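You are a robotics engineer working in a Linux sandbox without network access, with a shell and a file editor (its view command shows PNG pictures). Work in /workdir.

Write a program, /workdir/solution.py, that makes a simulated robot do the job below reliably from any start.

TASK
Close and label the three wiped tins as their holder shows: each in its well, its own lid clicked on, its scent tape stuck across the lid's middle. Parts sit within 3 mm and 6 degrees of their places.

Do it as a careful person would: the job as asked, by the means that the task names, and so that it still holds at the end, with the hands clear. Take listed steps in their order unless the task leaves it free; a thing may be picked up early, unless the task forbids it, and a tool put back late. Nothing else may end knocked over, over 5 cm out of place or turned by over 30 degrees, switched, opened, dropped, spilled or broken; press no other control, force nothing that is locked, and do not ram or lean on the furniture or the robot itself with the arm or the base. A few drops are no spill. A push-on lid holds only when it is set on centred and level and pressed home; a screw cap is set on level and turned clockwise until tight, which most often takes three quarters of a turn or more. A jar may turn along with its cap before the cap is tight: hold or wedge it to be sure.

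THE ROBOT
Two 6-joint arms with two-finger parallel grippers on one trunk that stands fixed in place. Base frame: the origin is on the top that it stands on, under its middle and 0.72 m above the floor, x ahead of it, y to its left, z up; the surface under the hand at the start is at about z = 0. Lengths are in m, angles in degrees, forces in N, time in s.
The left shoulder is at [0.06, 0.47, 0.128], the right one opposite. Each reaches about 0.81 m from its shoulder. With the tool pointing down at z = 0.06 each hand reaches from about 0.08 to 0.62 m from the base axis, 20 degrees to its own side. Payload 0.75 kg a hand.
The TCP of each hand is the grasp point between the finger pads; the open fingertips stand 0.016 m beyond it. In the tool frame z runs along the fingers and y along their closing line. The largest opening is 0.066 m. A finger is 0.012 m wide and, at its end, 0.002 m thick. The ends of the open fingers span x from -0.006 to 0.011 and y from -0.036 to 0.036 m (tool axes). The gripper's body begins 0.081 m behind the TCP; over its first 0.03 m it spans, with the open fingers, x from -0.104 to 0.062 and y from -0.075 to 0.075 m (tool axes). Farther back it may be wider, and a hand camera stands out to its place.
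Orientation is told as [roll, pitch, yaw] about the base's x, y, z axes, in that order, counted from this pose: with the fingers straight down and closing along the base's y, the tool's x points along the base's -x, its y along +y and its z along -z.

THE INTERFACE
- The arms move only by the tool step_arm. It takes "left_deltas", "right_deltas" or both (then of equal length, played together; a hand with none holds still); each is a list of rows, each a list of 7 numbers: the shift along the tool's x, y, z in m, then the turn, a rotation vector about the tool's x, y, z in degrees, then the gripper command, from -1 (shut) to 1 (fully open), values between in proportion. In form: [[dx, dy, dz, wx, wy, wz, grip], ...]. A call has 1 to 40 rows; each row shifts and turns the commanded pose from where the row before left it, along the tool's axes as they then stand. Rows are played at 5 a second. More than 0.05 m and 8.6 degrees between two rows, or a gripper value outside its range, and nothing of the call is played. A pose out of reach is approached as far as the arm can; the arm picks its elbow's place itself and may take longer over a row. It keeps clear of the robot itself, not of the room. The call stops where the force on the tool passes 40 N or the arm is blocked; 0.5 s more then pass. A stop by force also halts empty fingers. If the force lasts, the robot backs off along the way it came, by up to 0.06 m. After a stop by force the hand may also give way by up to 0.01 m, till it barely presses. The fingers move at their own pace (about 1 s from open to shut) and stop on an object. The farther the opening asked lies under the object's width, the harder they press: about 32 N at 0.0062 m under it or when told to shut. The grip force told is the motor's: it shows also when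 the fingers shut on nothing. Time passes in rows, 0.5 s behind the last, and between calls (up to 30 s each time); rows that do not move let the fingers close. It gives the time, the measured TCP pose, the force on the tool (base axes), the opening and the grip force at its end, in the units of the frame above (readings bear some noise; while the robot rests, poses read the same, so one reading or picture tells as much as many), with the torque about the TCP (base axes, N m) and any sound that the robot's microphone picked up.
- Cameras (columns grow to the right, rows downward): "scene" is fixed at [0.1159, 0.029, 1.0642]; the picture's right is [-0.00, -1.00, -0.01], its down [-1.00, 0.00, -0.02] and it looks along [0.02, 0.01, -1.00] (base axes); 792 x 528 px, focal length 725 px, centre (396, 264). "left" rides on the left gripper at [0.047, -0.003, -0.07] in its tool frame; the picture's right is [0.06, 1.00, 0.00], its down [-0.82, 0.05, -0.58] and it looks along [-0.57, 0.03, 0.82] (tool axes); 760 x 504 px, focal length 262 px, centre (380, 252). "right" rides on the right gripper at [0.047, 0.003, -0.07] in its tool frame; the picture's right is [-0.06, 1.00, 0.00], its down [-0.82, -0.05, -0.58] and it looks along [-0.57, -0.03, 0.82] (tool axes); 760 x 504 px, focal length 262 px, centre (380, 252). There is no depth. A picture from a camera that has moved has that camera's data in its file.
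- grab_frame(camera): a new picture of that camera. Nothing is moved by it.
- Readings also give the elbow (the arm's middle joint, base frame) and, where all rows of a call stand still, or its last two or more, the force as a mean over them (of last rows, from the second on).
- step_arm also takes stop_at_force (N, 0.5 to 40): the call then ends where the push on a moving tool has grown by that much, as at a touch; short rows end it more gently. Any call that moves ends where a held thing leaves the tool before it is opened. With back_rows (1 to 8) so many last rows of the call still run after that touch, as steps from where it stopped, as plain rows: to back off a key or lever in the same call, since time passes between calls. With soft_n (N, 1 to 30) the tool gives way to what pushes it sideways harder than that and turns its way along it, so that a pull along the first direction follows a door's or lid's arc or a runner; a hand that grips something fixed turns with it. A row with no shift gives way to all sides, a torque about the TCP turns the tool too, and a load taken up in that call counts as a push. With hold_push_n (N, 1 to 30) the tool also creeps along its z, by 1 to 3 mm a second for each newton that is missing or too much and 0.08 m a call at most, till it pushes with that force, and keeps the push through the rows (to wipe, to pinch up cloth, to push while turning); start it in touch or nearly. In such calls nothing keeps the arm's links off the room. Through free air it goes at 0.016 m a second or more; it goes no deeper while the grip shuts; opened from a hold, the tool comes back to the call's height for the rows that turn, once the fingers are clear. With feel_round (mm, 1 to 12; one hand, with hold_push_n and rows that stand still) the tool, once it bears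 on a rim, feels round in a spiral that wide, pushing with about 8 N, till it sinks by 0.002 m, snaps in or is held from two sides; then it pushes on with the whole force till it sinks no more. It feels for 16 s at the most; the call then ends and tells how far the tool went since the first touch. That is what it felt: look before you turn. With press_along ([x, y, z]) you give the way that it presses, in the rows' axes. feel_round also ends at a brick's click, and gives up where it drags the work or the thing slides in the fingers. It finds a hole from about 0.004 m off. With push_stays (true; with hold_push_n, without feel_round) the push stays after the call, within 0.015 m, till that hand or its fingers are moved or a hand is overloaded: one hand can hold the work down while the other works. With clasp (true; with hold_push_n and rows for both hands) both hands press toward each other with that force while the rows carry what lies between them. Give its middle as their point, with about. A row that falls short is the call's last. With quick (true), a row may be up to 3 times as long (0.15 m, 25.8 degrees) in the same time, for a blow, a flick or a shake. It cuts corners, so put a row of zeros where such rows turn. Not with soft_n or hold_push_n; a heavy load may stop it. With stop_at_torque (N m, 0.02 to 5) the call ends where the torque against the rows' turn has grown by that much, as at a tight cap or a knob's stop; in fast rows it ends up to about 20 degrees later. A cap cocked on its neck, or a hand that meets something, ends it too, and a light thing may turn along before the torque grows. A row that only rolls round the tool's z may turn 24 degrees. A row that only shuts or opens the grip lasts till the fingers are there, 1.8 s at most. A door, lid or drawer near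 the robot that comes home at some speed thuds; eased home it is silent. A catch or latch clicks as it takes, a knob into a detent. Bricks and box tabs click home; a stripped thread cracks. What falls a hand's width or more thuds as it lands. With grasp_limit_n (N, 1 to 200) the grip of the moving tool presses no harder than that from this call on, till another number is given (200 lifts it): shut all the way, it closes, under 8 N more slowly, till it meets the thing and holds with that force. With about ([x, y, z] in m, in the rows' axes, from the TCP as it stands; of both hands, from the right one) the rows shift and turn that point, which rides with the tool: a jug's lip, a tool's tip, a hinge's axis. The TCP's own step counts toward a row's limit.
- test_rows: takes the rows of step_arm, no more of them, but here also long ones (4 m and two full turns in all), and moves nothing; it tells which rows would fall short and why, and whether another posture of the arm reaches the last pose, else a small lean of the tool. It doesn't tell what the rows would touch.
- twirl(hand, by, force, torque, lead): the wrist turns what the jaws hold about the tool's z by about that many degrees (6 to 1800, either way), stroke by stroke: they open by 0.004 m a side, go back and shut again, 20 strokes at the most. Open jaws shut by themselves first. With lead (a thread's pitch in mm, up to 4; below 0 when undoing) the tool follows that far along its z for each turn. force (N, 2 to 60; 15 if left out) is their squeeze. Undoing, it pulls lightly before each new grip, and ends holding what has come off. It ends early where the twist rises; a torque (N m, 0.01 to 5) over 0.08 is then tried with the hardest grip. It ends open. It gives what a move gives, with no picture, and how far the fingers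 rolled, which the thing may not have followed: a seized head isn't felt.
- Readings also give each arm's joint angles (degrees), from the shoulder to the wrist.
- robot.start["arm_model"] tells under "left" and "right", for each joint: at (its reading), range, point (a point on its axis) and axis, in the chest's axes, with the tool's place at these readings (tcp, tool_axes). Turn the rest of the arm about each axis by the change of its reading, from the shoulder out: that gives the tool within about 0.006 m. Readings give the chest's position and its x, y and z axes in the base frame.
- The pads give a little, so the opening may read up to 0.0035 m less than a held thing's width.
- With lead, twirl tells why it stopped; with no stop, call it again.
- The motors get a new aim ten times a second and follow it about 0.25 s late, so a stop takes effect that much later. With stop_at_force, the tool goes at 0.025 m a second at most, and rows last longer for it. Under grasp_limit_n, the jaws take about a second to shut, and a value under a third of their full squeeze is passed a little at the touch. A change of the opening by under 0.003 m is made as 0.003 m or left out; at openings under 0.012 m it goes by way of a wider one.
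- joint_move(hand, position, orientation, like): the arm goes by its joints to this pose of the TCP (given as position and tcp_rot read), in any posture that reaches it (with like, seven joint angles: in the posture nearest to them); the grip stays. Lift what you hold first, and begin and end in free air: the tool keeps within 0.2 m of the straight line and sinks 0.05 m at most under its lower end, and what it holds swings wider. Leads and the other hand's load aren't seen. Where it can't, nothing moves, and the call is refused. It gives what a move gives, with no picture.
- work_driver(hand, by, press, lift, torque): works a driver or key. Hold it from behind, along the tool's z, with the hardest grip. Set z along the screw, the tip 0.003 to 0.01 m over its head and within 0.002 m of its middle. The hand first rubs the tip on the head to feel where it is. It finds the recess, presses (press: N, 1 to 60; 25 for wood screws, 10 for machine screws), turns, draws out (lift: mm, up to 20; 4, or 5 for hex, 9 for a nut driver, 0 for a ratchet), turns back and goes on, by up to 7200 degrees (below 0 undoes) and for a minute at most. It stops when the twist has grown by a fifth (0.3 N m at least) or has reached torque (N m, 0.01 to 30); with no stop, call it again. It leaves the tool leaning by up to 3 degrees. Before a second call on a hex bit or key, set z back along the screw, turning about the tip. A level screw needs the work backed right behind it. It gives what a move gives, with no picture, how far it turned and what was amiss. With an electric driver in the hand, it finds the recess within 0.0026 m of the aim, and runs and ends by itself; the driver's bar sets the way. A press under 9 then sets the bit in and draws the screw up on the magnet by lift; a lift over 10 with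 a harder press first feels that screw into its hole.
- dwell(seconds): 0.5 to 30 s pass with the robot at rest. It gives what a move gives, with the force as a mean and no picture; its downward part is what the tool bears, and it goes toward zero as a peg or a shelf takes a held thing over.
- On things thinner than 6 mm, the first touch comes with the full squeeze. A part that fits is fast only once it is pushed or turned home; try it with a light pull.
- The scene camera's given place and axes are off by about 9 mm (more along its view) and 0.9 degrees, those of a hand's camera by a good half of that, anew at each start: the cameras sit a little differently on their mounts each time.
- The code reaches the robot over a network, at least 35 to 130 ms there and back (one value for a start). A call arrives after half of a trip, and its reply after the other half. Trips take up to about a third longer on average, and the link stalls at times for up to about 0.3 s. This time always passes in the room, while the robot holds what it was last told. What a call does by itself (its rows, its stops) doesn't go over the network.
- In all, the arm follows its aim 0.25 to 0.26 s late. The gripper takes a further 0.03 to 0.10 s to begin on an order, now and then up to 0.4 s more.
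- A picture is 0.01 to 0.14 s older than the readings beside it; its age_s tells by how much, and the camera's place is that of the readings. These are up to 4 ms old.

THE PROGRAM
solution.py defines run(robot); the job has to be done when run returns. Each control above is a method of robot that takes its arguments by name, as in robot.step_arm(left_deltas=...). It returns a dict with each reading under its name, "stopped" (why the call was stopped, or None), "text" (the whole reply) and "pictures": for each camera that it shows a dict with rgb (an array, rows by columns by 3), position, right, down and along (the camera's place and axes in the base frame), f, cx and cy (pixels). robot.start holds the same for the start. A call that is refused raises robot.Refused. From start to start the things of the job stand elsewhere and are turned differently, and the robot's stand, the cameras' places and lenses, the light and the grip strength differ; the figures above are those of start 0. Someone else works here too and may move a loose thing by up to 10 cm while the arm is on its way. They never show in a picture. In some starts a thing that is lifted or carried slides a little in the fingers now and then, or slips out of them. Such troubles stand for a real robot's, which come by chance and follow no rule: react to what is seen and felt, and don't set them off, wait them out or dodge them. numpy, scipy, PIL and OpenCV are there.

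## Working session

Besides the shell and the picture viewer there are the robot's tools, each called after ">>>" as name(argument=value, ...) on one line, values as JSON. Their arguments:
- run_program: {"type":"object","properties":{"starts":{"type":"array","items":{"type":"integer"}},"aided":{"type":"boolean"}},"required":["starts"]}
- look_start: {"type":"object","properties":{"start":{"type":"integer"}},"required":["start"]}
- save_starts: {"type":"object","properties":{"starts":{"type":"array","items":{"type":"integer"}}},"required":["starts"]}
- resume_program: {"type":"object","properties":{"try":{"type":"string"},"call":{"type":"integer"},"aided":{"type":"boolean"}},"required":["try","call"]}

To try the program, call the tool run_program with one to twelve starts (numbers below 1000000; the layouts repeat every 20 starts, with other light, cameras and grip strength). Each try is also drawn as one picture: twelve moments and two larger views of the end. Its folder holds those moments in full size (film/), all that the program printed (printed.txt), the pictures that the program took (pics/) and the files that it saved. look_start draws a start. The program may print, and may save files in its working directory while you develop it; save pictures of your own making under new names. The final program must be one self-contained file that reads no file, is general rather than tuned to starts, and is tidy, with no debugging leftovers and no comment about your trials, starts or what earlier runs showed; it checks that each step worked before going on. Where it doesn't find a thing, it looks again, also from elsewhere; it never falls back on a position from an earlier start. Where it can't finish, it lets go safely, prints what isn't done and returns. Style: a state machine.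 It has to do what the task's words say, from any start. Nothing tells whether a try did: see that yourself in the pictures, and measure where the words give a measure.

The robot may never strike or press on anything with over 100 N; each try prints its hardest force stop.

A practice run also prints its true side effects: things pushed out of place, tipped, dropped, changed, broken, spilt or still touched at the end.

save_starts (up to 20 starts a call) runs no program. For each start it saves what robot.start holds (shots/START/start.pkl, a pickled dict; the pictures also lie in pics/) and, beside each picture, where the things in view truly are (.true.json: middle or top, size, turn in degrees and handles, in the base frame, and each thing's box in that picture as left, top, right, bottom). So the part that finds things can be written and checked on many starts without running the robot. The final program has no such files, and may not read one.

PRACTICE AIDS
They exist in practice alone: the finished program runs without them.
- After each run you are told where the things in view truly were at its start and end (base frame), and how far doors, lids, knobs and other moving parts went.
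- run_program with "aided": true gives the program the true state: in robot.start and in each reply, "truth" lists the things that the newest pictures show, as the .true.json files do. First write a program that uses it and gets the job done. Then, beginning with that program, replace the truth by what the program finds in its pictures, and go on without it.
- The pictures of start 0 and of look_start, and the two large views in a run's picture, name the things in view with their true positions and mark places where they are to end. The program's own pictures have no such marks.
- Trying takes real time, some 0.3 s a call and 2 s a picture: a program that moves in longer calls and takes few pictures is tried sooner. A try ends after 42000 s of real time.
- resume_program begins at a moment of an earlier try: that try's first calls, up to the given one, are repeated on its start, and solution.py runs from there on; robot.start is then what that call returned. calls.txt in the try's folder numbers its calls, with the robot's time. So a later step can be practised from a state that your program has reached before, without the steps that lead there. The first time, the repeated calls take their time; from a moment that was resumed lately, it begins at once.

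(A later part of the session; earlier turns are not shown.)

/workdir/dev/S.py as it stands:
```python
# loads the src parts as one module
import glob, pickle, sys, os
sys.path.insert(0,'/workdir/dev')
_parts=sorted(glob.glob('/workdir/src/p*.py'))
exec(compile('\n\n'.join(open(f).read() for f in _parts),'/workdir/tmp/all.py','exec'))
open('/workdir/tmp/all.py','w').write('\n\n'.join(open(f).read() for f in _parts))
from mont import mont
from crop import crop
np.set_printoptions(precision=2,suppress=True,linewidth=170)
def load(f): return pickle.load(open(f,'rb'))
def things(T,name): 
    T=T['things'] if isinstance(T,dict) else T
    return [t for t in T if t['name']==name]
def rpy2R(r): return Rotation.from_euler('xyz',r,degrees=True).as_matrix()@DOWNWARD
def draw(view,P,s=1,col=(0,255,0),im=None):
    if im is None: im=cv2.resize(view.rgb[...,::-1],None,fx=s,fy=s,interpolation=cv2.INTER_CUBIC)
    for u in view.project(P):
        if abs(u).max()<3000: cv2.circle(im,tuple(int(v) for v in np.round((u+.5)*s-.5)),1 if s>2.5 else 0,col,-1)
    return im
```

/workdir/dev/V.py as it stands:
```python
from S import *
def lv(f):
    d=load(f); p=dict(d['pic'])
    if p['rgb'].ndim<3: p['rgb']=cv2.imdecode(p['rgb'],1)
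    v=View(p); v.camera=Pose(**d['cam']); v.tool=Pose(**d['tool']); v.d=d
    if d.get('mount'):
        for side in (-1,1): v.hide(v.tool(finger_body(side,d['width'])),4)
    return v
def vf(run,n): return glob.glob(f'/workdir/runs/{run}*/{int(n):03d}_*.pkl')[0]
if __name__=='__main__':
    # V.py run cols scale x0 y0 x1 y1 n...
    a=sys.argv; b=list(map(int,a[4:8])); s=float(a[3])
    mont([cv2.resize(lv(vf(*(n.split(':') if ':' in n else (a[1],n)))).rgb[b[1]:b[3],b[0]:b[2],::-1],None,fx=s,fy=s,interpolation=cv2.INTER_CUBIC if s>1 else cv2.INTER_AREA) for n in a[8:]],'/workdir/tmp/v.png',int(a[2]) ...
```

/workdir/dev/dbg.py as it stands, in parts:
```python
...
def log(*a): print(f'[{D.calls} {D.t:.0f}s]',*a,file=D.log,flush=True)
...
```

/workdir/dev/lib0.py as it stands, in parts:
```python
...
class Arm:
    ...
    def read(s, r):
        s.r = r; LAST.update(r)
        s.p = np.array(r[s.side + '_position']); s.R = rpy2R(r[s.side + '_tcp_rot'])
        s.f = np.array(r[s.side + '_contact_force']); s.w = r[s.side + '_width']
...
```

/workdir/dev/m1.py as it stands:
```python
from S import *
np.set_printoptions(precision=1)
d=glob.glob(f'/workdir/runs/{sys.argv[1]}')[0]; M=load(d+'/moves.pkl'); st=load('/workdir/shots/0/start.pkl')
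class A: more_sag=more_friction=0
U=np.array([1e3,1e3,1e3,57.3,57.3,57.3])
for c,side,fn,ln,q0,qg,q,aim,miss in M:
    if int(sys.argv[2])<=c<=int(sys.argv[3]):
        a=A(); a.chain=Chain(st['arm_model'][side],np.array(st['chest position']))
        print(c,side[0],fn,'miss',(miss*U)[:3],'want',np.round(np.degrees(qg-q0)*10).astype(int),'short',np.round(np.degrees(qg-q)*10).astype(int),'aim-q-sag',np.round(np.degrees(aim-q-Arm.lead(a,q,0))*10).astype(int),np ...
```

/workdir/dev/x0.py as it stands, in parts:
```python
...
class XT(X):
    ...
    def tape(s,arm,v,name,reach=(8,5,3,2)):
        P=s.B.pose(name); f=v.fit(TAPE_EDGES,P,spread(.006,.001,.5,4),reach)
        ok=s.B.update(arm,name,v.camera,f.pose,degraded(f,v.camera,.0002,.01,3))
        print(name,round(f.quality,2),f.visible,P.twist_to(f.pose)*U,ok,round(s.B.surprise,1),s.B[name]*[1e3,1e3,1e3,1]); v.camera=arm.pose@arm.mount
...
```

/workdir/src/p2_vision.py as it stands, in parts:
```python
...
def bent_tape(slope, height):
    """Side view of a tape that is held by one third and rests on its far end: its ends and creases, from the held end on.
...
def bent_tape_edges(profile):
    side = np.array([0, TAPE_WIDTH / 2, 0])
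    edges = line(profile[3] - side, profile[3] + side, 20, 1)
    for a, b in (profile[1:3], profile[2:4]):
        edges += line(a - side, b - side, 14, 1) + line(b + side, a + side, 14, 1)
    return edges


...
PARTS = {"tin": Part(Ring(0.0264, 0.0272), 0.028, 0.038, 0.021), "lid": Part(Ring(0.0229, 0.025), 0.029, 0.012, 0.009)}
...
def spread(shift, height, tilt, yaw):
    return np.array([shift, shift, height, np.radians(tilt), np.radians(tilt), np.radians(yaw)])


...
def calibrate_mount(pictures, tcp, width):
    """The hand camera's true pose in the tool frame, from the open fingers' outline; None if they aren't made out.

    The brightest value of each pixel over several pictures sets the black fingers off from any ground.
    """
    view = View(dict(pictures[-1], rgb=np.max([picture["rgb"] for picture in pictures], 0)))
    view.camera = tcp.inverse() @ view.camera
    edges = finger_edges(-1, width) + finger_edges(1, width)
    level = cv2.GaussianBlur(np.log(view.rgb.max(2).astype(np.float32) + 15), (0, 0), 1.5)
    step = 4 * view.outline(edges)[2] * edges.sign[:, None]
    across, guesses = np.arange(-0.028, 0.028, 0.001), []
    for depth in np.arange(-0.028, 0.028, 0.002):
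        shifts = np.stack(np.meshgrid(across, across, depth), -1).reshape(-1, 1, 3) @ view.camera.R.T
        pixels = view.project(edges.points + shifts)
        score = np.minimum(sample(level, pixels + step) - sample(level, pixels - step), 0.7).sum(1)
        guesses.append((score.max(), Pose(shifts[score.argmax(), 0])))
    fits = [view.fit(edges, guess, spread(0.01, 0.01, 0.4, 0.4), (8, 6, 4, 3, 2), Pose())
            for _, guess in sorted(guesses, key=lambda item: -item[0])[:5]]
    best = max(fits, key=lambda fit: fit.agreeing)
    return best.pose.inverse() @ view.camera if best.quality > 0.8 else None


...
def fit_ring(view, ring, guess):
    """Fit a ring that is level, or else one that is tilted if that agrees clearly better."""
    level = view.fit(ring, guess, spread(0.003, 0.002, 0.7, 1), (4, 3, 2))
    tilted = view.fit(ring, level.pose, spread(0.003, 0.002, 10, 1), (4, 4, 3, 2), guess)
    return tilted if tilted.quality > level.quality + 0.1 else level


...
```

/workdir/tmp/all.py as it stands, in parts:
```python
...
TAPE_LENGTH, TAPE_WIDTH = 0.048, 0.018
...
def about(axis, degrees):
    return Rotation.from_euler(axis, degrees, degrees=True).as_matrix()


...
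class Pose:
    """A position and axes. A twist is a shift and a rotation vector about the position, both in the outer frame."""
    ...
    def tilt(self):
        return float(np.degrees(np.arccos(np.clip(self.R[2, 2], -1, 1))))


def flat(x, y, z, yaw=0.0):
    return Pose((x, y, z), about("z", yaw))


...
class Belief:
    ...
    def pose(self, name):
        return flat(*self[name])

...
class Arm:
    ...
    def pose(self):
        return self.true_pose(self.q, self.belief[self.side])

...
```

```bash
cd /workdir && for s in 10 18; do grep -n "== lay ('tape', 2)" -A40 runs/037_start$s/log.txt | grep -v "view\|upd" | cut -c1-250 | head -32; echo; done
```

```text
328:[436 548s] == lay ('tape', 2)
329-[437 548s]   plan (90, 45) awk 5.1
332-[440 556s]   round ('lid', 2) True q 0.72 0.77 90 [168.2  64.8  50.1] tilt 2.3 T[175.  68.  44.] z[0.038, 0.05] tilt0 yaw-158.0
334-[442 558s]   track [-1.9 -1.9  1.  -1.7  0.3  0.2] q 0.78 (array([171.1,  72.2,  83.4]), 50, 90) T[178.  75.  84.] z[0.066, 0.102] tilt50 yaw90.0 lid [167.9  65.   50. ] T[175.  68.  44.] z[0.038, 0.05] tilt0 yaw-158.0
336-[444 559s]   track [-0.5  0.2  0.8 -1.   0.2 -0.1] q 0.93 (array([168. ,  73. ,  78.9]), 50, 89) T[175.  75.  79.] z[0.06, 0.097] tilt50 yaw89.0 lid [167.9  65.   50. ] T[175.  68.  44.] z[0.038, 0.05] tilt0 yaw-158.0
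337-[444 559s] == lower ('tape', 2)
339-[446 561s]   bent h 20.5 guess [0.3 0.7 0. ] seen [0.5 0.4 0.1] yaw 0.7 q 0.71
341-[448 562s]   bent h 17.1 guess [-0.1 -1.1  0. ] seen [ 0.4 -1.   0.1] yaw -0.0 q 0.69
343-[450 564s]   bent h 14.2 guess [-0.  -0.1  0. ] seen [ 0.4 -0.6  0. ] yaw 1.1 q 0.77
345-[452 565s]   bent h 10.2 guess [-0.9 -0.9  0. ] seen [ 0.5 -1.   0. ] yaw 0.2 q 0.80
347-[454 566s]   bent h 8.2 guess [-0.   1.6  0. ] seen [0.5 1.8 0. ] yaw -0.5 q 0.80
349-[457 569s]   peek lower T[176.  68.  56.] z[0.05, 0.063] tilt7 yaw92.0 T[176.  68.  44.] z[0.038, 0.051] tilt1 yaw-156.0 T[176.  68.  29.] z[0.01, 0.049] tilt1 yaw-154.0
350-[457 569s] == pin ('tape', 2)
351-[458 571s]   grip left 0 0.0 24.7 [166.8  94.  103.3]
352-[461 576s] == release ('tape', 2)
354-[465 582s]   peek release T[175.  65.  50.] z[0.05, 0.05] tilt0 yaw94.0 T[176.  67.  44.] z[0.038, 0.05] tilt0 yaw-155.0 T[176.  67.  29.] z[0.01, 0.048] tilt0 yaw-153.0
355-[465 582s] == rub ('tape', 2)
356-[476 599s] == inspect ('tape', 2)
358-[479 602s]   track [-3.   0.6  0.1 -0.1 -0.   5.4] q 0.90 (array([167.3,  61.7,  50.3]), 0, 95) T[174.  65.  50.] z[0.05, 0.05] tilt0 yaw96.0 lid [167.9  65.   50. ] T[175.  68.  44.] z[0.038, 0.05] tilt0 yaw-153.0
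360-[481 603s]   track [-3.   0.6  0.   0.  -0.   5.4] q 0.93 (array([167. ,  62.2,  51.2]), 0, 95) T[174.  65.  50.] z[0.05, 0.05] tilt0 yaw96.0 lid [167.9  65.   50. ] T[175.  68.  44.] z[0.038, 0.05] tilt0 yaw-153.0
362-[483 604s]   track [-2.8  0.6  0.1 -0.  -0.   5.4] q 0.92 (array([166.9,  61.8,  49.9]), 0, 95) T[174.  65.  50.] z[0.05, 0.05] tilt0 yaw96.0 lid [167.9  65.   50. ] T[175.  68.  44.] z[0.038, 0.05] tilt0 yaw-153.0
363-[483 604s] == finish ('tape', 2)
364-[487 618s] end [('lid', 0), ('lid', 1), ('lid', 2), ('tape', 0), ('tape', 1), ('tape', 2), ('tin', 0), ('tin', 1), ('tin', 2)] {}

298:[400 492s] == lay ('tape', 2)
299-[401 492s]   plan (90, 45) awk 2.9
302-[404 499s]   round ('lid', 2) True q 0.72 0.74 90 [279.4  96.3  48.7] tilt 2.3 T[277.  94.  44.] z[0.038, 0.05] tilt0 yaw-130.0
304-[406 501s]   track [-1.1 -1.   0.9 -1.6 -0.2 -0.3] q 0.88 (array([279.8, 102.4,  81.5]), 50, 89) T[278.  99.  81.] z[0.063, 0.1] tilt50 yaw90.0 lid [279.2  96.6  49.9] T[277.  94.  44.] z[0.038, 0.05] tilt0 yaw-130.0
306-[409 503s]   track [-0.8 -0.4  0.3 -1.1  0.   2.2] q 0.94 (array([279.3, 103.8,  77.9]), 50, 93) T[277. 100.  77.] z[0.059, 0.096] tilt50 yaw94.0 lid [279.2  96.6  49.9] T[277.  94.  44.] z[0.038, 0.05] tilt0 yaw-130.0
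308-[411 504s]   track [ 0.   0.1  0.3 -0.1 -0.  -0.3] q 0.95 (array([279.5, 105.3,  78.8]), 50, 90) T[278. 101.  78.] z[0.06, 0.096] tilt50 yaw91.0 lid [279.2  96.6  49.9] T[277.  94.  44.] z[0.038, 0.05] tilt0 yaw-130.0
309-[411 504s] == lower ('tape', 2)
311-[413 506s]   bent h 23.0 guess [-1.9 -0.4  0. ] seen [-0.3 -0.1  0. ] yaw -1.2 q 0.72
313-[415 508s]   bent h 16.5 guess [-0.1 -0.9  0. ] seen [ 0.1 -1.   0.1] yaw -2.3 q 0.74
315-[417 509s]   bent h 13.5 guess [-0.2 -0.2  0. ] seen [ 0.1 -0.3  0.1] yaw -2.3 q 0.73
317-[419 510s]   bent h 10.3 guess [0.3 0.8 0. ] seen [0.2 1.  0. ] yaw -3.0 q 0.76
319-[421 511s]   bent h 8.7 guess [ 0.1 -0.1  0. ] seen [ 0. -0.  0.] yaw -3.1 q 0.76
321-[424 514s]   peek lower T[276.  96.  61.] z[0.051, 0.071] tilt24 yaw89.0 T[275.  95.  45.] z[0.038, 0.051] tilt1 yaw-129.0 T[276.  95.  30.] z[0.01, 0.05] tilt1 yaw-135.0
322-[424 514s] == pin ('tape', 2)
323-[425 516s]   grip left 0 0.0 19.5 [277.6 126.9 104.4]
324-[428 521s] == release ('tape', 2)
326-[432 527s]   peek release T[277.  91.  52.] z[0.05, 0.055] tilt10 yaw89.0 T[276.  93.  44.] z[0.038, 0.05] tilt0 yaw-130.0 T[276.  93.  29.] z[0.01, 0.048] tilt0 yaw-135.0
327-[432 527s] == rub ('tape', 2)
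328-[443 544s] == inspect ('tape', 2)
330-[446 546s]   track [-1.5 -0.6  0.2 -0.1 -0.   0. ] q 0.69 (array([280.6,  93.7,  48.9]), 0, 90) T[278.  91.  50.] z[0.05, 0.05] tilt0 yaw90.0 lid [279.2  96.6  49.9] T[277.  94.  44.] z[0.038, 0.05] tilt0 yaw-129.0
331-[446 546s] == finish ('tape', 2)
332-[451 559s] end [('lid', 0), ('lid', 1), ('lid', 2), ('tape', 0), ('tape', 1), ('tape', 2), ('tin', 0), ('tin', 1), ('tin', 2)] {}
```

```bash
cd /workdir && sed -i 's/fits = \[view.fit(edges, guess, spread(0.01, 0.01, 0.4, 0.4), (8, 6, 4, 3, 2), Pose())/fits = [view.fit(edges, guess, spread(0.02, 0.02, 0.4, 0.4), (8, 6, 4, 3, 2), Pose())/; s/return best.pose.inverse() @ view.camera if best.quality > 0.8 else None/return best.pose.inverse() @ view.camera if best.quality > 0.75 else None/' src/p2_vision.py; cd dev; python3 m1.py 037_start18 410 432 | cut -c1-150; echo; python3 m1.py 037_start10 452 465 | cut -c1-150; cat > m22.py <<'EOF'
from S import *
import re
np.set_printoptions(precision=1,suppress=True)
for d in sorted(sum((glob.glob(f'/workdir/runs/{r}_*') for r in sys.argv[1:]),[])):
    M=load(d+'/moves.pkl'); L=open(d+'/log.txt').read()
    for f in sorted(glob.glob(d+'/state_*_pin.pkl')):
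        s=load(f); J=s['job']; c=s['calls']; m=[m for m in M if m[0]<=c and m[2]=='lower'][-1]
        pk=re.findall(r'\[(\d+) \d+s\]   peek (\w+) T\[([^\]]*)\] z\[([^\]]*)\] tilt(\d+) yaw\S+ T\[([^\]]*)\] z\S+ \S+ tilt(\d+)',L); pk=[p for p in pk if int(p[0])>=c-1][:2]
        R=about('z',J['azimuth']); o=[(np.array(p[2].split(),float)-np.array(p[5].split(),float))@R for p in pk]
        tr=re.findall(r'\[(\d+) \d+s\]   track \[([^\]]*)\]',L); tr=[t for t in tr if int(t[0])>c][0][1].split()[:2]
        print(d[-11:],J['name'][1],'sw',J['swing'],'az',J['azimuth'],J['tilt'],'miss z %.1f'%(m[8][2]*1e3),'low',o[0][:2],pk[0][3],'lidtilt',pk[0][6],'rel',o[1][:2],pk[1][3],'end',tr)
EOF
python3 m22.py 035 037 | sort -k4,4n -k7,7n | cut -c1-170
```

```text
410 r settle miss [-0.5 -0.7 -0.2] want [ 12   6  -6 -35  28  44] short [ 1 -1  1  2  3 -1] aim-q-sag [ 2  9  0 -2  4  3] [ 77  27  93 -65  27 -36]
412 r lower miss [-0.4  0.1 -2. ] want [ -1   7  18 -50 -11  55] short [ 1  2  1 -7  0  9] aim-q-sag [  0  11   8 -10  -1  12] [ 77  27  95 -69  26 -3
414 r lower miss [-0.7  0.3  0.4] want [ -1  -1  15 -30  -6  32] short [ 0 -1  2 -2 -4  1] aim-q-sag [ -1 -14   9  -8  -4   8] [ 77  27  96 -72  26 -2
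416 r lower miss [-0.1  0.5  0.6] want [  1   0   6 -12  -1  14] short [  1   0  -4  12   3 -11] aim-q-sag [ 2 -2  5  5  0 -3] [ 77  27  97 -74  25 -2
418 r lower miss [0.7 0.  0.7] want [  0   1   4 -11  -1  12] short [ 0  0 -1  1  2 -1] aim-q-sag [ 1 10  5  0  1  2] [ 77  27  97 -75  25 -25]
420 r lower miss [-0.2 -0.2 -0.7] want [-1  2  2 -9 -2  9] short [ 0  1  1 -3  1  4] aim-q-sag [ 0 10  7 -4  1  7] [ 77  28  97 -76  25 -24]
422 r lower miss [ 0.1 -0.9 -3.3] want [  0   3   4 -15  -2  16] short [-1  2  2 -1 -2  5] aim-q-sag [ 0 12  8 -3 -1  9] [ 77  28  98 -77  25 -23]
423 r lower miss [  1.6  -3.2 -10.6] want [ -1   8   8 -38  -4  41] short [-3  8  4 -3 -2 13] aim-q-sag [-2 19 11 -6 -3 20] [ 77  28  98 -81  25 -20]
426 l pin miss [ 1.7 -0.3  1.1] want [ 26  76  -1  52 -74 -44] short [-2  0 -1  5 -1  0] aim-q-sag [-1 10 -6  6 -1 -4] [ 49   7 120  39  34  20]
427 l pin miss [ 0.5 -0.2  1.1] want [-2  5  2 12 -6 -9] short [-2  0  0  7  2 -4] aim-q-sag [-5  9  1  8  2 -8] [ 49   7 120  40  33  19]
428 l pin miss [ 0.5  0.5 -6.3] want [ -2  14   8  30 -15 -32] short [-1 10 -1  1 -1  2] aim-q-sag [-4 19  1  3 -1 -2] [ 49   8 121  43  32  16]
429 r release miss [-0.1  0.9  3. ] want [  1   2 -13  26   3 -28] short [ 1 -2 -2  3  2 -5] aim-q-sag [ 3  9 -2  3  4 -5] [ 77  28  97 -79  25 -22]
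430 r release miss [ 0.4 -0.   1.5] want [ -7 -39  62 -65  -9  63] short [-1 -2  1 -5 -1  2] aim-q-sag [ -1 -14   8  -8  -1   9] [ 76  24 103 -85  24 
431 r release miss [ 1.2 -1.1  1.1] want [  -7  -83   19  149   10 -165] short [-2 -2  2  1 -2  0] aim-q-sag [ -2 -15   9   2   1   0] [ 76  16 105 -7

453 r lower miss [ 1.5  0.  -0.1] want [  1   1   5  14  -4 -13] short [-1  1 -1 -6  0  8] aim-q-sag [-1  1  2  6  0 -4] [  76   17  110   47   11 -14
455 r lower miss [ 0.2 -0.6 -0.1] want [ -3   3   3  25  -2 -27] short [  0  -1   2  11  -2 -15] aim-q-sag [ -4  10   5  20  -2 -23] [  75   17  110  
456 r lower miss [ 0.8 -0.6 -1.4] want [ -1   5   6  41  -7 -42] short [  0   1  -1 -23  -1  26] aim-q-sag [ -3  12   3 -11  -1  13] [  75   18  111  
459 l pin miss [-0.8 -0.4  1.3] want [ 15  84  -3  56 -80 -51] short [ 2 -3  3  1 -6  1] aim-q-sag [ 3  8 -4  2 -5 -1] [ 69   2 126  25  24  51]
460 l pin miss [ 0.3 -0.8  2.3] want [  2   2   6  10 -13  -9] short [ 0 -3  0  0 -2  2] aim-q-sag [1 8 3 1 0 0] [ 69   2 126  26  23  50]
461 l pin miss [ 0.1  0.6 -6. ] want [  0  13   9  31 -23 -31] short [ 1  8  1  0 -4 -1] aim-q-sag [-1 19  4  1 -3 -4] [ 69   3 127  30  21  47]
462 r release miss [-0.9  0.1  1.2] want [  2   1 -12 -42   6  44] short [  0  -2   1  14   0 -13] aim-q-sag [  0   9  -3  16   3 -14] [  75   18  110
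463 r release miss [-1.3  0.1  0.9] want [ -10  -38   59  107   -6 -114] short [ 1 -1 -1 -4  3  5] aim-q-sag [ -3 -11   3   8   2  -7] [  74   14  116
464 r release miss [-1.   0.6 -0.5] want [  -9  -87    8 -216   58  217] short [ 3  1  1 -3 -4  2] aim-q-sag [-1 -8  5 -1 -1  1] [  73    5  116   39 
/035_start5 0 sw 0 az 60 40 miss z -2.4 low [ 1.9 -1.2] 0.05, 0.061 lidtilt 1 rel [ 0.5 -0.9] 0.05, 0.05 end ['0.5', '-0.7']
037_start18 0 sw 0 az 75 40 miss z -1.7 low [ 2.2 -0.4] 0.05, 0.061 lidtilt 1 rel [ 0.3 -1. ] 0.05, 0.05 end ['0.7', '0.']
/035_start5 1 sw 0 az 60 45 miss z -1.1 low [1.7 1. ] 0.05, 0.062 lidtilt 1 rel [-0.5  0.9] 0.05, 0.05 end ['-0.4', '0.2']
/035_start5 2 sw 0 az 45 45 miss z -1.6 low [2.1 0.7] 0.051, 0.063 lidtilt 2 rel [0.7 0.7] 0.05, 0.05 end ['0.', '1.1']
/035_start6 0 sw 0 az 75 45 miss z -1.9 low [ 2.4 -1.4] 0.05, 0.062 lidtilt 0 rel [ 0.3 -1. ] 0.05, 0.05 end ['0.2', '-0.9']
/035_start8 1 sw 0 az 90 45 miss z -1.0 low [4. 0.] 0.05, 0.062 lidtilt 0 rel [1. 0.] 0.05, 0.05 end ['0.8', '-0.6']
/035_start9 0 sw 0 az 90 45 miss z -1.6 low [ 3. -1.] 0.05, 0.062 lidtilt 1 rel [0. 0.] 0.05, 0.05 end ['0.3', '0.1']
/037_start6 0 sw 0 az 75 45 miss z -0.7 low [2.9 0.8] 0.05, 0.061 lidtilt 0 rel [0.7 1.2] 0.05, 0.05 end ['1.', '0.4']
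035_start10 0 sw 0 az 30 45 miss z -2.5 low [ 0.9 -0.5] 0.05, 0.062 lidtilt 0 rel [0. 0.] 0.05, 0.05 end ['-0.2', '-0.1']
035_start10 2 sw 0 az 90 45 miss z -5.9 low [2. 1.] 0.05, 0.07 lidtilt 0 rel [-1.  1.] 0.05, 0.052 end ['-0.9', '1.6']
035_start12 2 sw 0 az 45 45 miss z -1.8 low [ 2.8 -0. ] 0.05, 0.062 lidtilt 0 rel [0. 0.] 0.05, 0.05 end ['0.5', '0.3']
037_start10 0 sw 0 az 30 45 miss z -3.8 low [ 2.2 -0.1] 0.05, 0.062 lidtilt 0 rel [0. 0.] 0.05, 0.05 end ['0.3', '-0.']
037_start10 2 sw 0 az 90 45 miss z -1.4 low [0. 0.] 0.05, 0.063 lidtilt 1 rel [-2.  1.] 0.05, 0.05 end ['-3.', '0.6']
037_start11 0 sw 0 az 90 45 miss z -0.8 low [3. 1.] 0.05, 0.063 lidtilt 0 rel [1. 1.] 0.05, 0.05 end ['0.8', '0.4']
037_start11 1 sw 0 az 90 45 miss z -1.5 low [2. 1.] 0.05, 0.062 lidtilt 0 rel [0. 0.] 0.05, 0.05 end ['0.', '0.6']
037_start17 0 sw 0 az 90 45 miss z -0.5 low [4. 0.] 0.05, 0.062 lidtilt 0 rel [1. 0.] 0.05, 0.05 end ['1.', '0.5']
037_start17 2 sw 0 az 90 45 miss z -2.2 low [1. 0.] 0.05, 0.064 lidtilt 0 rel [-1. -0.] 0.05, 0.052 end ['-0.5', '-0.']
/035_start8 0 sw 0 az 90 52 miss z -1.1 low [ 2. -1.] 0.05, 0.063 lidtilt 0 rel [-1. -1.] 0.05, 0.051 end ['-0.4', '-0.8']
/035_start8 2 sw 0 az 60 52 miss z -1.1 low [ 3.6 -0.2] 0.05, 0.063 lidtilt 1 rel [0.9 0.5] 0.05, 0.05 end ['0.2', '0.']
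/035_start9 1 sw 0 az 45 52 miss z -2.3 low [ 3.5 -0.7] 0.05, 0.064 lidtilt 1 rel [ 0.7 -0.7] 0.05, 0.05 end ['0.5', '-0.9']
/035_start9 2 sw 0 az 90 52 miss z -1.0 low [4. 0.] 0.05, 0.063 lidtilt 1 rel [0. 0.] 0.05, 0.05 end ['0.4', '-0.3']
035_start12 0 sw 0 az 90 52 miss z -1.0 low [4. 0.] 0.05, 0.063 lidtilt 0 rel [1. 0.] 0.05, 0.05 end ['0.7', '0.4']
035_start12 1 sw 0 az 45 52 miss z -1.4 low [ 2.8 -0. ] 0.05, 0.063 lidtilt 1 rel [0. 0.] 0.05, 0.05 end ['0.3', '-0.2']
037_start11 2 sw 0 az 60 52 miss z -2.2 low [ 3.6 -0.2] 0.05, 0.063 lidtilt 0 rel [0. 0.] 0.05, 0.05 end ['-0.1', '-0.7']
037_start13 0 sw 0 az 90 52 miss z -1.9 low [3. 0.] 0.051, 0.065 lidtilt 3 rel [1. 0.] 0.05, 0.05 end ['0.5', '-0.2']
037_start13 1 sw 0 az 90 52 miss z -0.5 low [3. 0.] 0.05, 0.064 lidtilt 0 rel [0. 0.] 0.05, 0.05 end ['-0.3', '0.2']
037_start13 2 sw 0 az 90 52 miss z -1.1 low [2. 0.] 0.05, 0.064 lidtilt 0 rel [-1. -0.] 0.05, 0.05 end ['-0.6', '-0.']
037_start18 1 sw 15 az 75 45 miss z -2.5 low [3.9 1. ] 0.05, 0.062 lidtilt 0 rel [0.7 1.2] 0.05, 0.05 end ['0.6', '0.7']
/035_start6 1 sw 15 az 90 52 miss z -1.4 low [ 3. -1.] 0.05, 0.064 lidtilt 1 rel [0. 0.] 0.05, 0.05 end ['-0.4', '-0.2']
/037_start6 1 sw 15 az 90 52 miss z -0.9 low [3. 0.] 0.05, 0.064 lidtilt 1 rel [-0.  1.] 0.05, 0.05 end ['0.', '0.5']
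037_start10 1 sw 15 az 75 52 miss z -1.5 low [2.9 0.8] 0.05, 0.063 lidtilt 1 rel [0.7 1.2] 0.05, 0.05 end ['0.6', '1.']
037_start17 1 sw 15 az 90 52 miss z -1.5 low [2. 0.] 0.05, 0.064 lidtilt 1 rel [0. 0.] 0.05, 0.05 end ['-0.5', '0.1']
/037_start6 2 sw 30 az 90 45 miss z -0.1 low [2. 0.] 0.05, 0.062 lidtilt 0 rel [0. 0.] 0.05, 0.05 end ['-0.1', '-0.1']
037_start18 2 sw 30 az 90 45 miss z -10.6 low [ 1. -1.] 0.051, 0.071 lidtilt 1 rel [-2. -1.] 0.05, 0.055 end ['-1.5', '-0.6']
```

```bash
cd /workdir/dev; cat > m23.py <<'EOF'
from V import *
import re
np.set_printoptions(precision=1,suppress=True); E=[]
for d in sorted(sum((glob.glob(f'/workdir/runs/{r}_*') for r in sys.argv[1:]),[])):
    L=open(d+'/log.txt').read()
    for f in sorted(glob.glob(d+'/state_*_pin.pkl')):
        s=load(f); J=s['job']; c=s['calls']; v=lv(vf(d.split('/')[-1]+'/../'+d.split('/')[-1],s['n']-1)) if 0 else lv(glob.glob(d+'/%03d_*.pkl'%(s['n']-1))[0])
        mid=v.d['belief']['lid',J['name'][1]][:3]; tape=Pose(**v.d['other'])@Pose(**J['held'][1])@Pose((-TAPE_LENGTH/6,0,0))
        h=max(tape.p[2]-mid[2],0); prof=bent_tape(tape.tilt,h); laid=flat(*tape.p[:2],mid[2],tape.yaw)@Pose((-prof[1,0],0,0))
        fit=v.fit(bent_tape_edges(prof),laid,spread(0.002,0.0003,0.3,3),(6,4,3,2)); R=about('z',J['azimuth'])
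        fr=fit_ring(v,PARTS['lid'].ring,Pose(mid))
        tr=re.findall(r'\[(\d+) \d+s\]   track \[([^\]]*)\]',L); tr=np.array([t for t in tr if int(t[0])>c][0][1].split()[:2],float)
        a=((fit.pose.p-mid)@R*1e3)[:2]; b=((fit.pose.p-fr.pose.p)@R*1e3)[:2]; E.append(np.r_[a-tr,b-tr])
        print(d[-11:],J['name'][1],'h %.1f'%(h*1e3),'guess',((laid.p-mid)@R*1e3)[:2],'seen',a,'q %.2f'%fit.quality,'vs ring',b,'q %.2f'%fr.quality,'end',tr)
print(np.mean(E,0),np.std(E,0))
EOF
python3 m23.py 035 037 | cut -c1-130
```

```text
035_start10 0 h 1.7 guess [0.5 0.3] seen [-0.9 -0.3] q 0.62 vs ring [-1.3 -0.3] q 0.56 end [-0.2 -0.1]
035_start10 2 h 5.1 guess [ 1.5 -0.2] seen [2.1 2.1] q 0.31 vs ring [0.8 0.8] q 0.51 end [-0.9  1.6]
035_start12 0 h 0.0 guess [0.3 0.2] seen [-0.2 -0.2] q 0.80 vs ring [-0.6 -0.4] q 0.69 end [0.7 0.4]
035_start12 1 h 0.5 guess [ 0.  -0.2] seen [-0.5 -0.3] q 0.72 vs ring [-1.  -0.6] q 0.71 end [ 0.3 -0.2]
035_start12 2 h 0.9 guess [1.1 0.3] seen [-0.2  0.5] q 0.72 vs ring [-0.8  0.4] q 0.68 end [0.5 0.3]
/035_start5 0 h 1.5 guess [0.4 0. ] seen [ 0.3 -0.8] q 0.91 vs ring [ 0.  -0.9] q 0.60 end [ 0.5 -0.7]
/035_start5 1 h 0.2 guess [ 1.6 -0.1] seen [1.5 0.1] q 0.88 vs ring [-1.1 -0.3] q 0.68 end [-0.4  0.2]
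/035_start5 2 h 0.7 guess [0.5 0.1] seen [-0.8 -0.8] q 0.76 vs ring [-1.3  0.1] q 0.69 end [0.  1.1]
/035_start6 0 h 1.0 guess [ 1.2 -1. ] seen [-0.1 -1. ] q 0.81 vs ring [-1.1 -1.3] q 0.66 end [ 0.2 -0.9]
/035_start6 1 h 0.5 guess [ 1.6 -0.7] seen [ 1.1 -1.2] q 0.88 vs ring [-0.9 -0.5] q 0.65 end [-0.4 -0.2]
/035_start8 0 h 0.2 guess [ 1.6 -0.4] seen [ 1.3 -0.6] q 0.82 vs ring [-0.7 -1.4] q 0.70 end [-0.4 -0.8]
/035_start8 1 h 0.1 guess [0.6 0.6] seen [0.8 0.5] q 0.91 vs ring [ 0.5 -0.7] q 0.65 end [ 0.8 -0.6]
/035_start8 2 h 0.1 guess [0.2 0.3] seen [-1.2  0.3] q 0.72 vs ring [-1.6 -0.6] q 0.70 end [0.2 0. ]
/035_start9 0 h 0.7 guess [ 0.  -0.4] seen [-0.2 -0.7] q 0.93 vs ring [ 0.3 -0.3] q 0.62 end [0.3 0.1]
/035_start9 1 h 1.3 guess [1.1 1.2] seen [0.4 1.2] q 0.60 vs ring [ 0.3 -1.1] q 0.56 end [ 0.5 -0.9]
/035_start9 2 h 0.0 guess [0.3 0. ] seen [ 0.2 -0. ] q 0.84 vs ring [-0.6 -0.9] q 0.61 end [ 0.4 -0.3]
037_start10 0 h 3.0 guess [0.7 0.2] seen [-0.4  0.3] q 0.59 vs ring [-0.6 -0.1] q 0.57 end [ 0.3 -0. ]
037_start10 1 h 0.6 guess [ 1.9 -0.1] seen [-0.1 -0.4] q 0.54 vs ring [-0.6  0.3] q 0.42 end [0.6 1. ]
037_start10 2 h 0.6 guess [0.7 1. ] seen [ 0.3 -1. ] q 0.77 vs ring [-0.7 -0.1] q 0.57 end [-3.   0.6]
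037_start11 0 h 0.0 guess [0.4 0.4] seen [ 0.4 -0.4] q 0.85 vs ring [ 0.3 -0.1] q 0.60 end [0.8 0.4]
037_start11 1 h 0.6 guess [0.6 0.6] seen [-0.8  0.4] q 0.58 vs ring [-1.6  0.1] q 0.50 end [0.  0.6]
037_start11 2 h 1.3 guess [ 0.8 -0.3] seen [-0.6 -0.1] q 0.76 vs ring [-1.6 -0.9] q 0.72 end [-0.1 -0.7]
037_start13 0 h 0.9 guess [-1.  1.] seen [-2.7  0.4] q 0.88 vs ring [-1.3 -0.7] q 0.61 end [ 0.5 -0.2]
037_start13 1 h 0.0 guess [ 0.2 -0.2] seen [ 0.6 -0.1] q 0.74 vs ring [-0.8 -0.1] q 0.63 end [-0.3  0.2]
037_start13 2 h 0.1 guess [1.2 0.5] seen [ 0.9 -0.4] q 0.73 vs ring [-1.  -0.8] q 0.70 end [-0.6 -0. ]
037_start17 0 h 0.0 guess [1.  1.1] seen [0.6 0.5] q 0.81 vs ring [-0.3  0. ] q 0.64 end [1.  0.5]
037_start17 1 h 0.6 guess [ 0.7 -0. ] seen [0.6 0.4] q 0.70 vs ring [-1.1 -0.1] q 0.62 end [-0.5  0.1]
037_start17 2 h 1.3 guess [ 0.9 -0.1] seen [ 0.9 -0.8] q 0.77 vs ring [-0.9 -1. ] q 0.69 end [-0.5 -0. ]
037_start18 0 h 0.9 guess [ 1.  -0.4] seen [ 0.8 -0.1] q 0.81 vs ring [-0.  -0.1] q 0.63 end [0.7 0. ]
037_start18 1 h 1.6 guess [1.1 0.6] seen [0.2 0.6] q 0.57 vs ring [-0.4  0.1] q 0.43 end [0.6 0.7]
037_start18 2 h 10.0 guess [1.6 1.6] seen [1.6 1.8] q 0.69 vs ring [0.7 0.2] q 0.59 end [-1.5 -0.6]
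/037_start6 0 h 0.0 guess [ 1.1 -1. ] seen [ 0.9 -0.2] q 0.96 vs ring [1.  0.3] q 0.63 end [1.  0.4]
/037_start6 1 h 0.0 guess [ 0.9 -0.6] seen [ 1.2 -0.7] q 0.92 vs ring [0.1 0.2] q 0.63 end [0.  0.5]
/037_start6 2 h 0.0 guess [-0.1 -0.5] seen [-0.1 -0.6] q 0.77 vs ring [-0.8 -0.9] q 0.69 end [-0.1 -0.1]
[ 0.2 -0.1 -0.6 -0.4] [1.4 0.9 1.  0.3]
```

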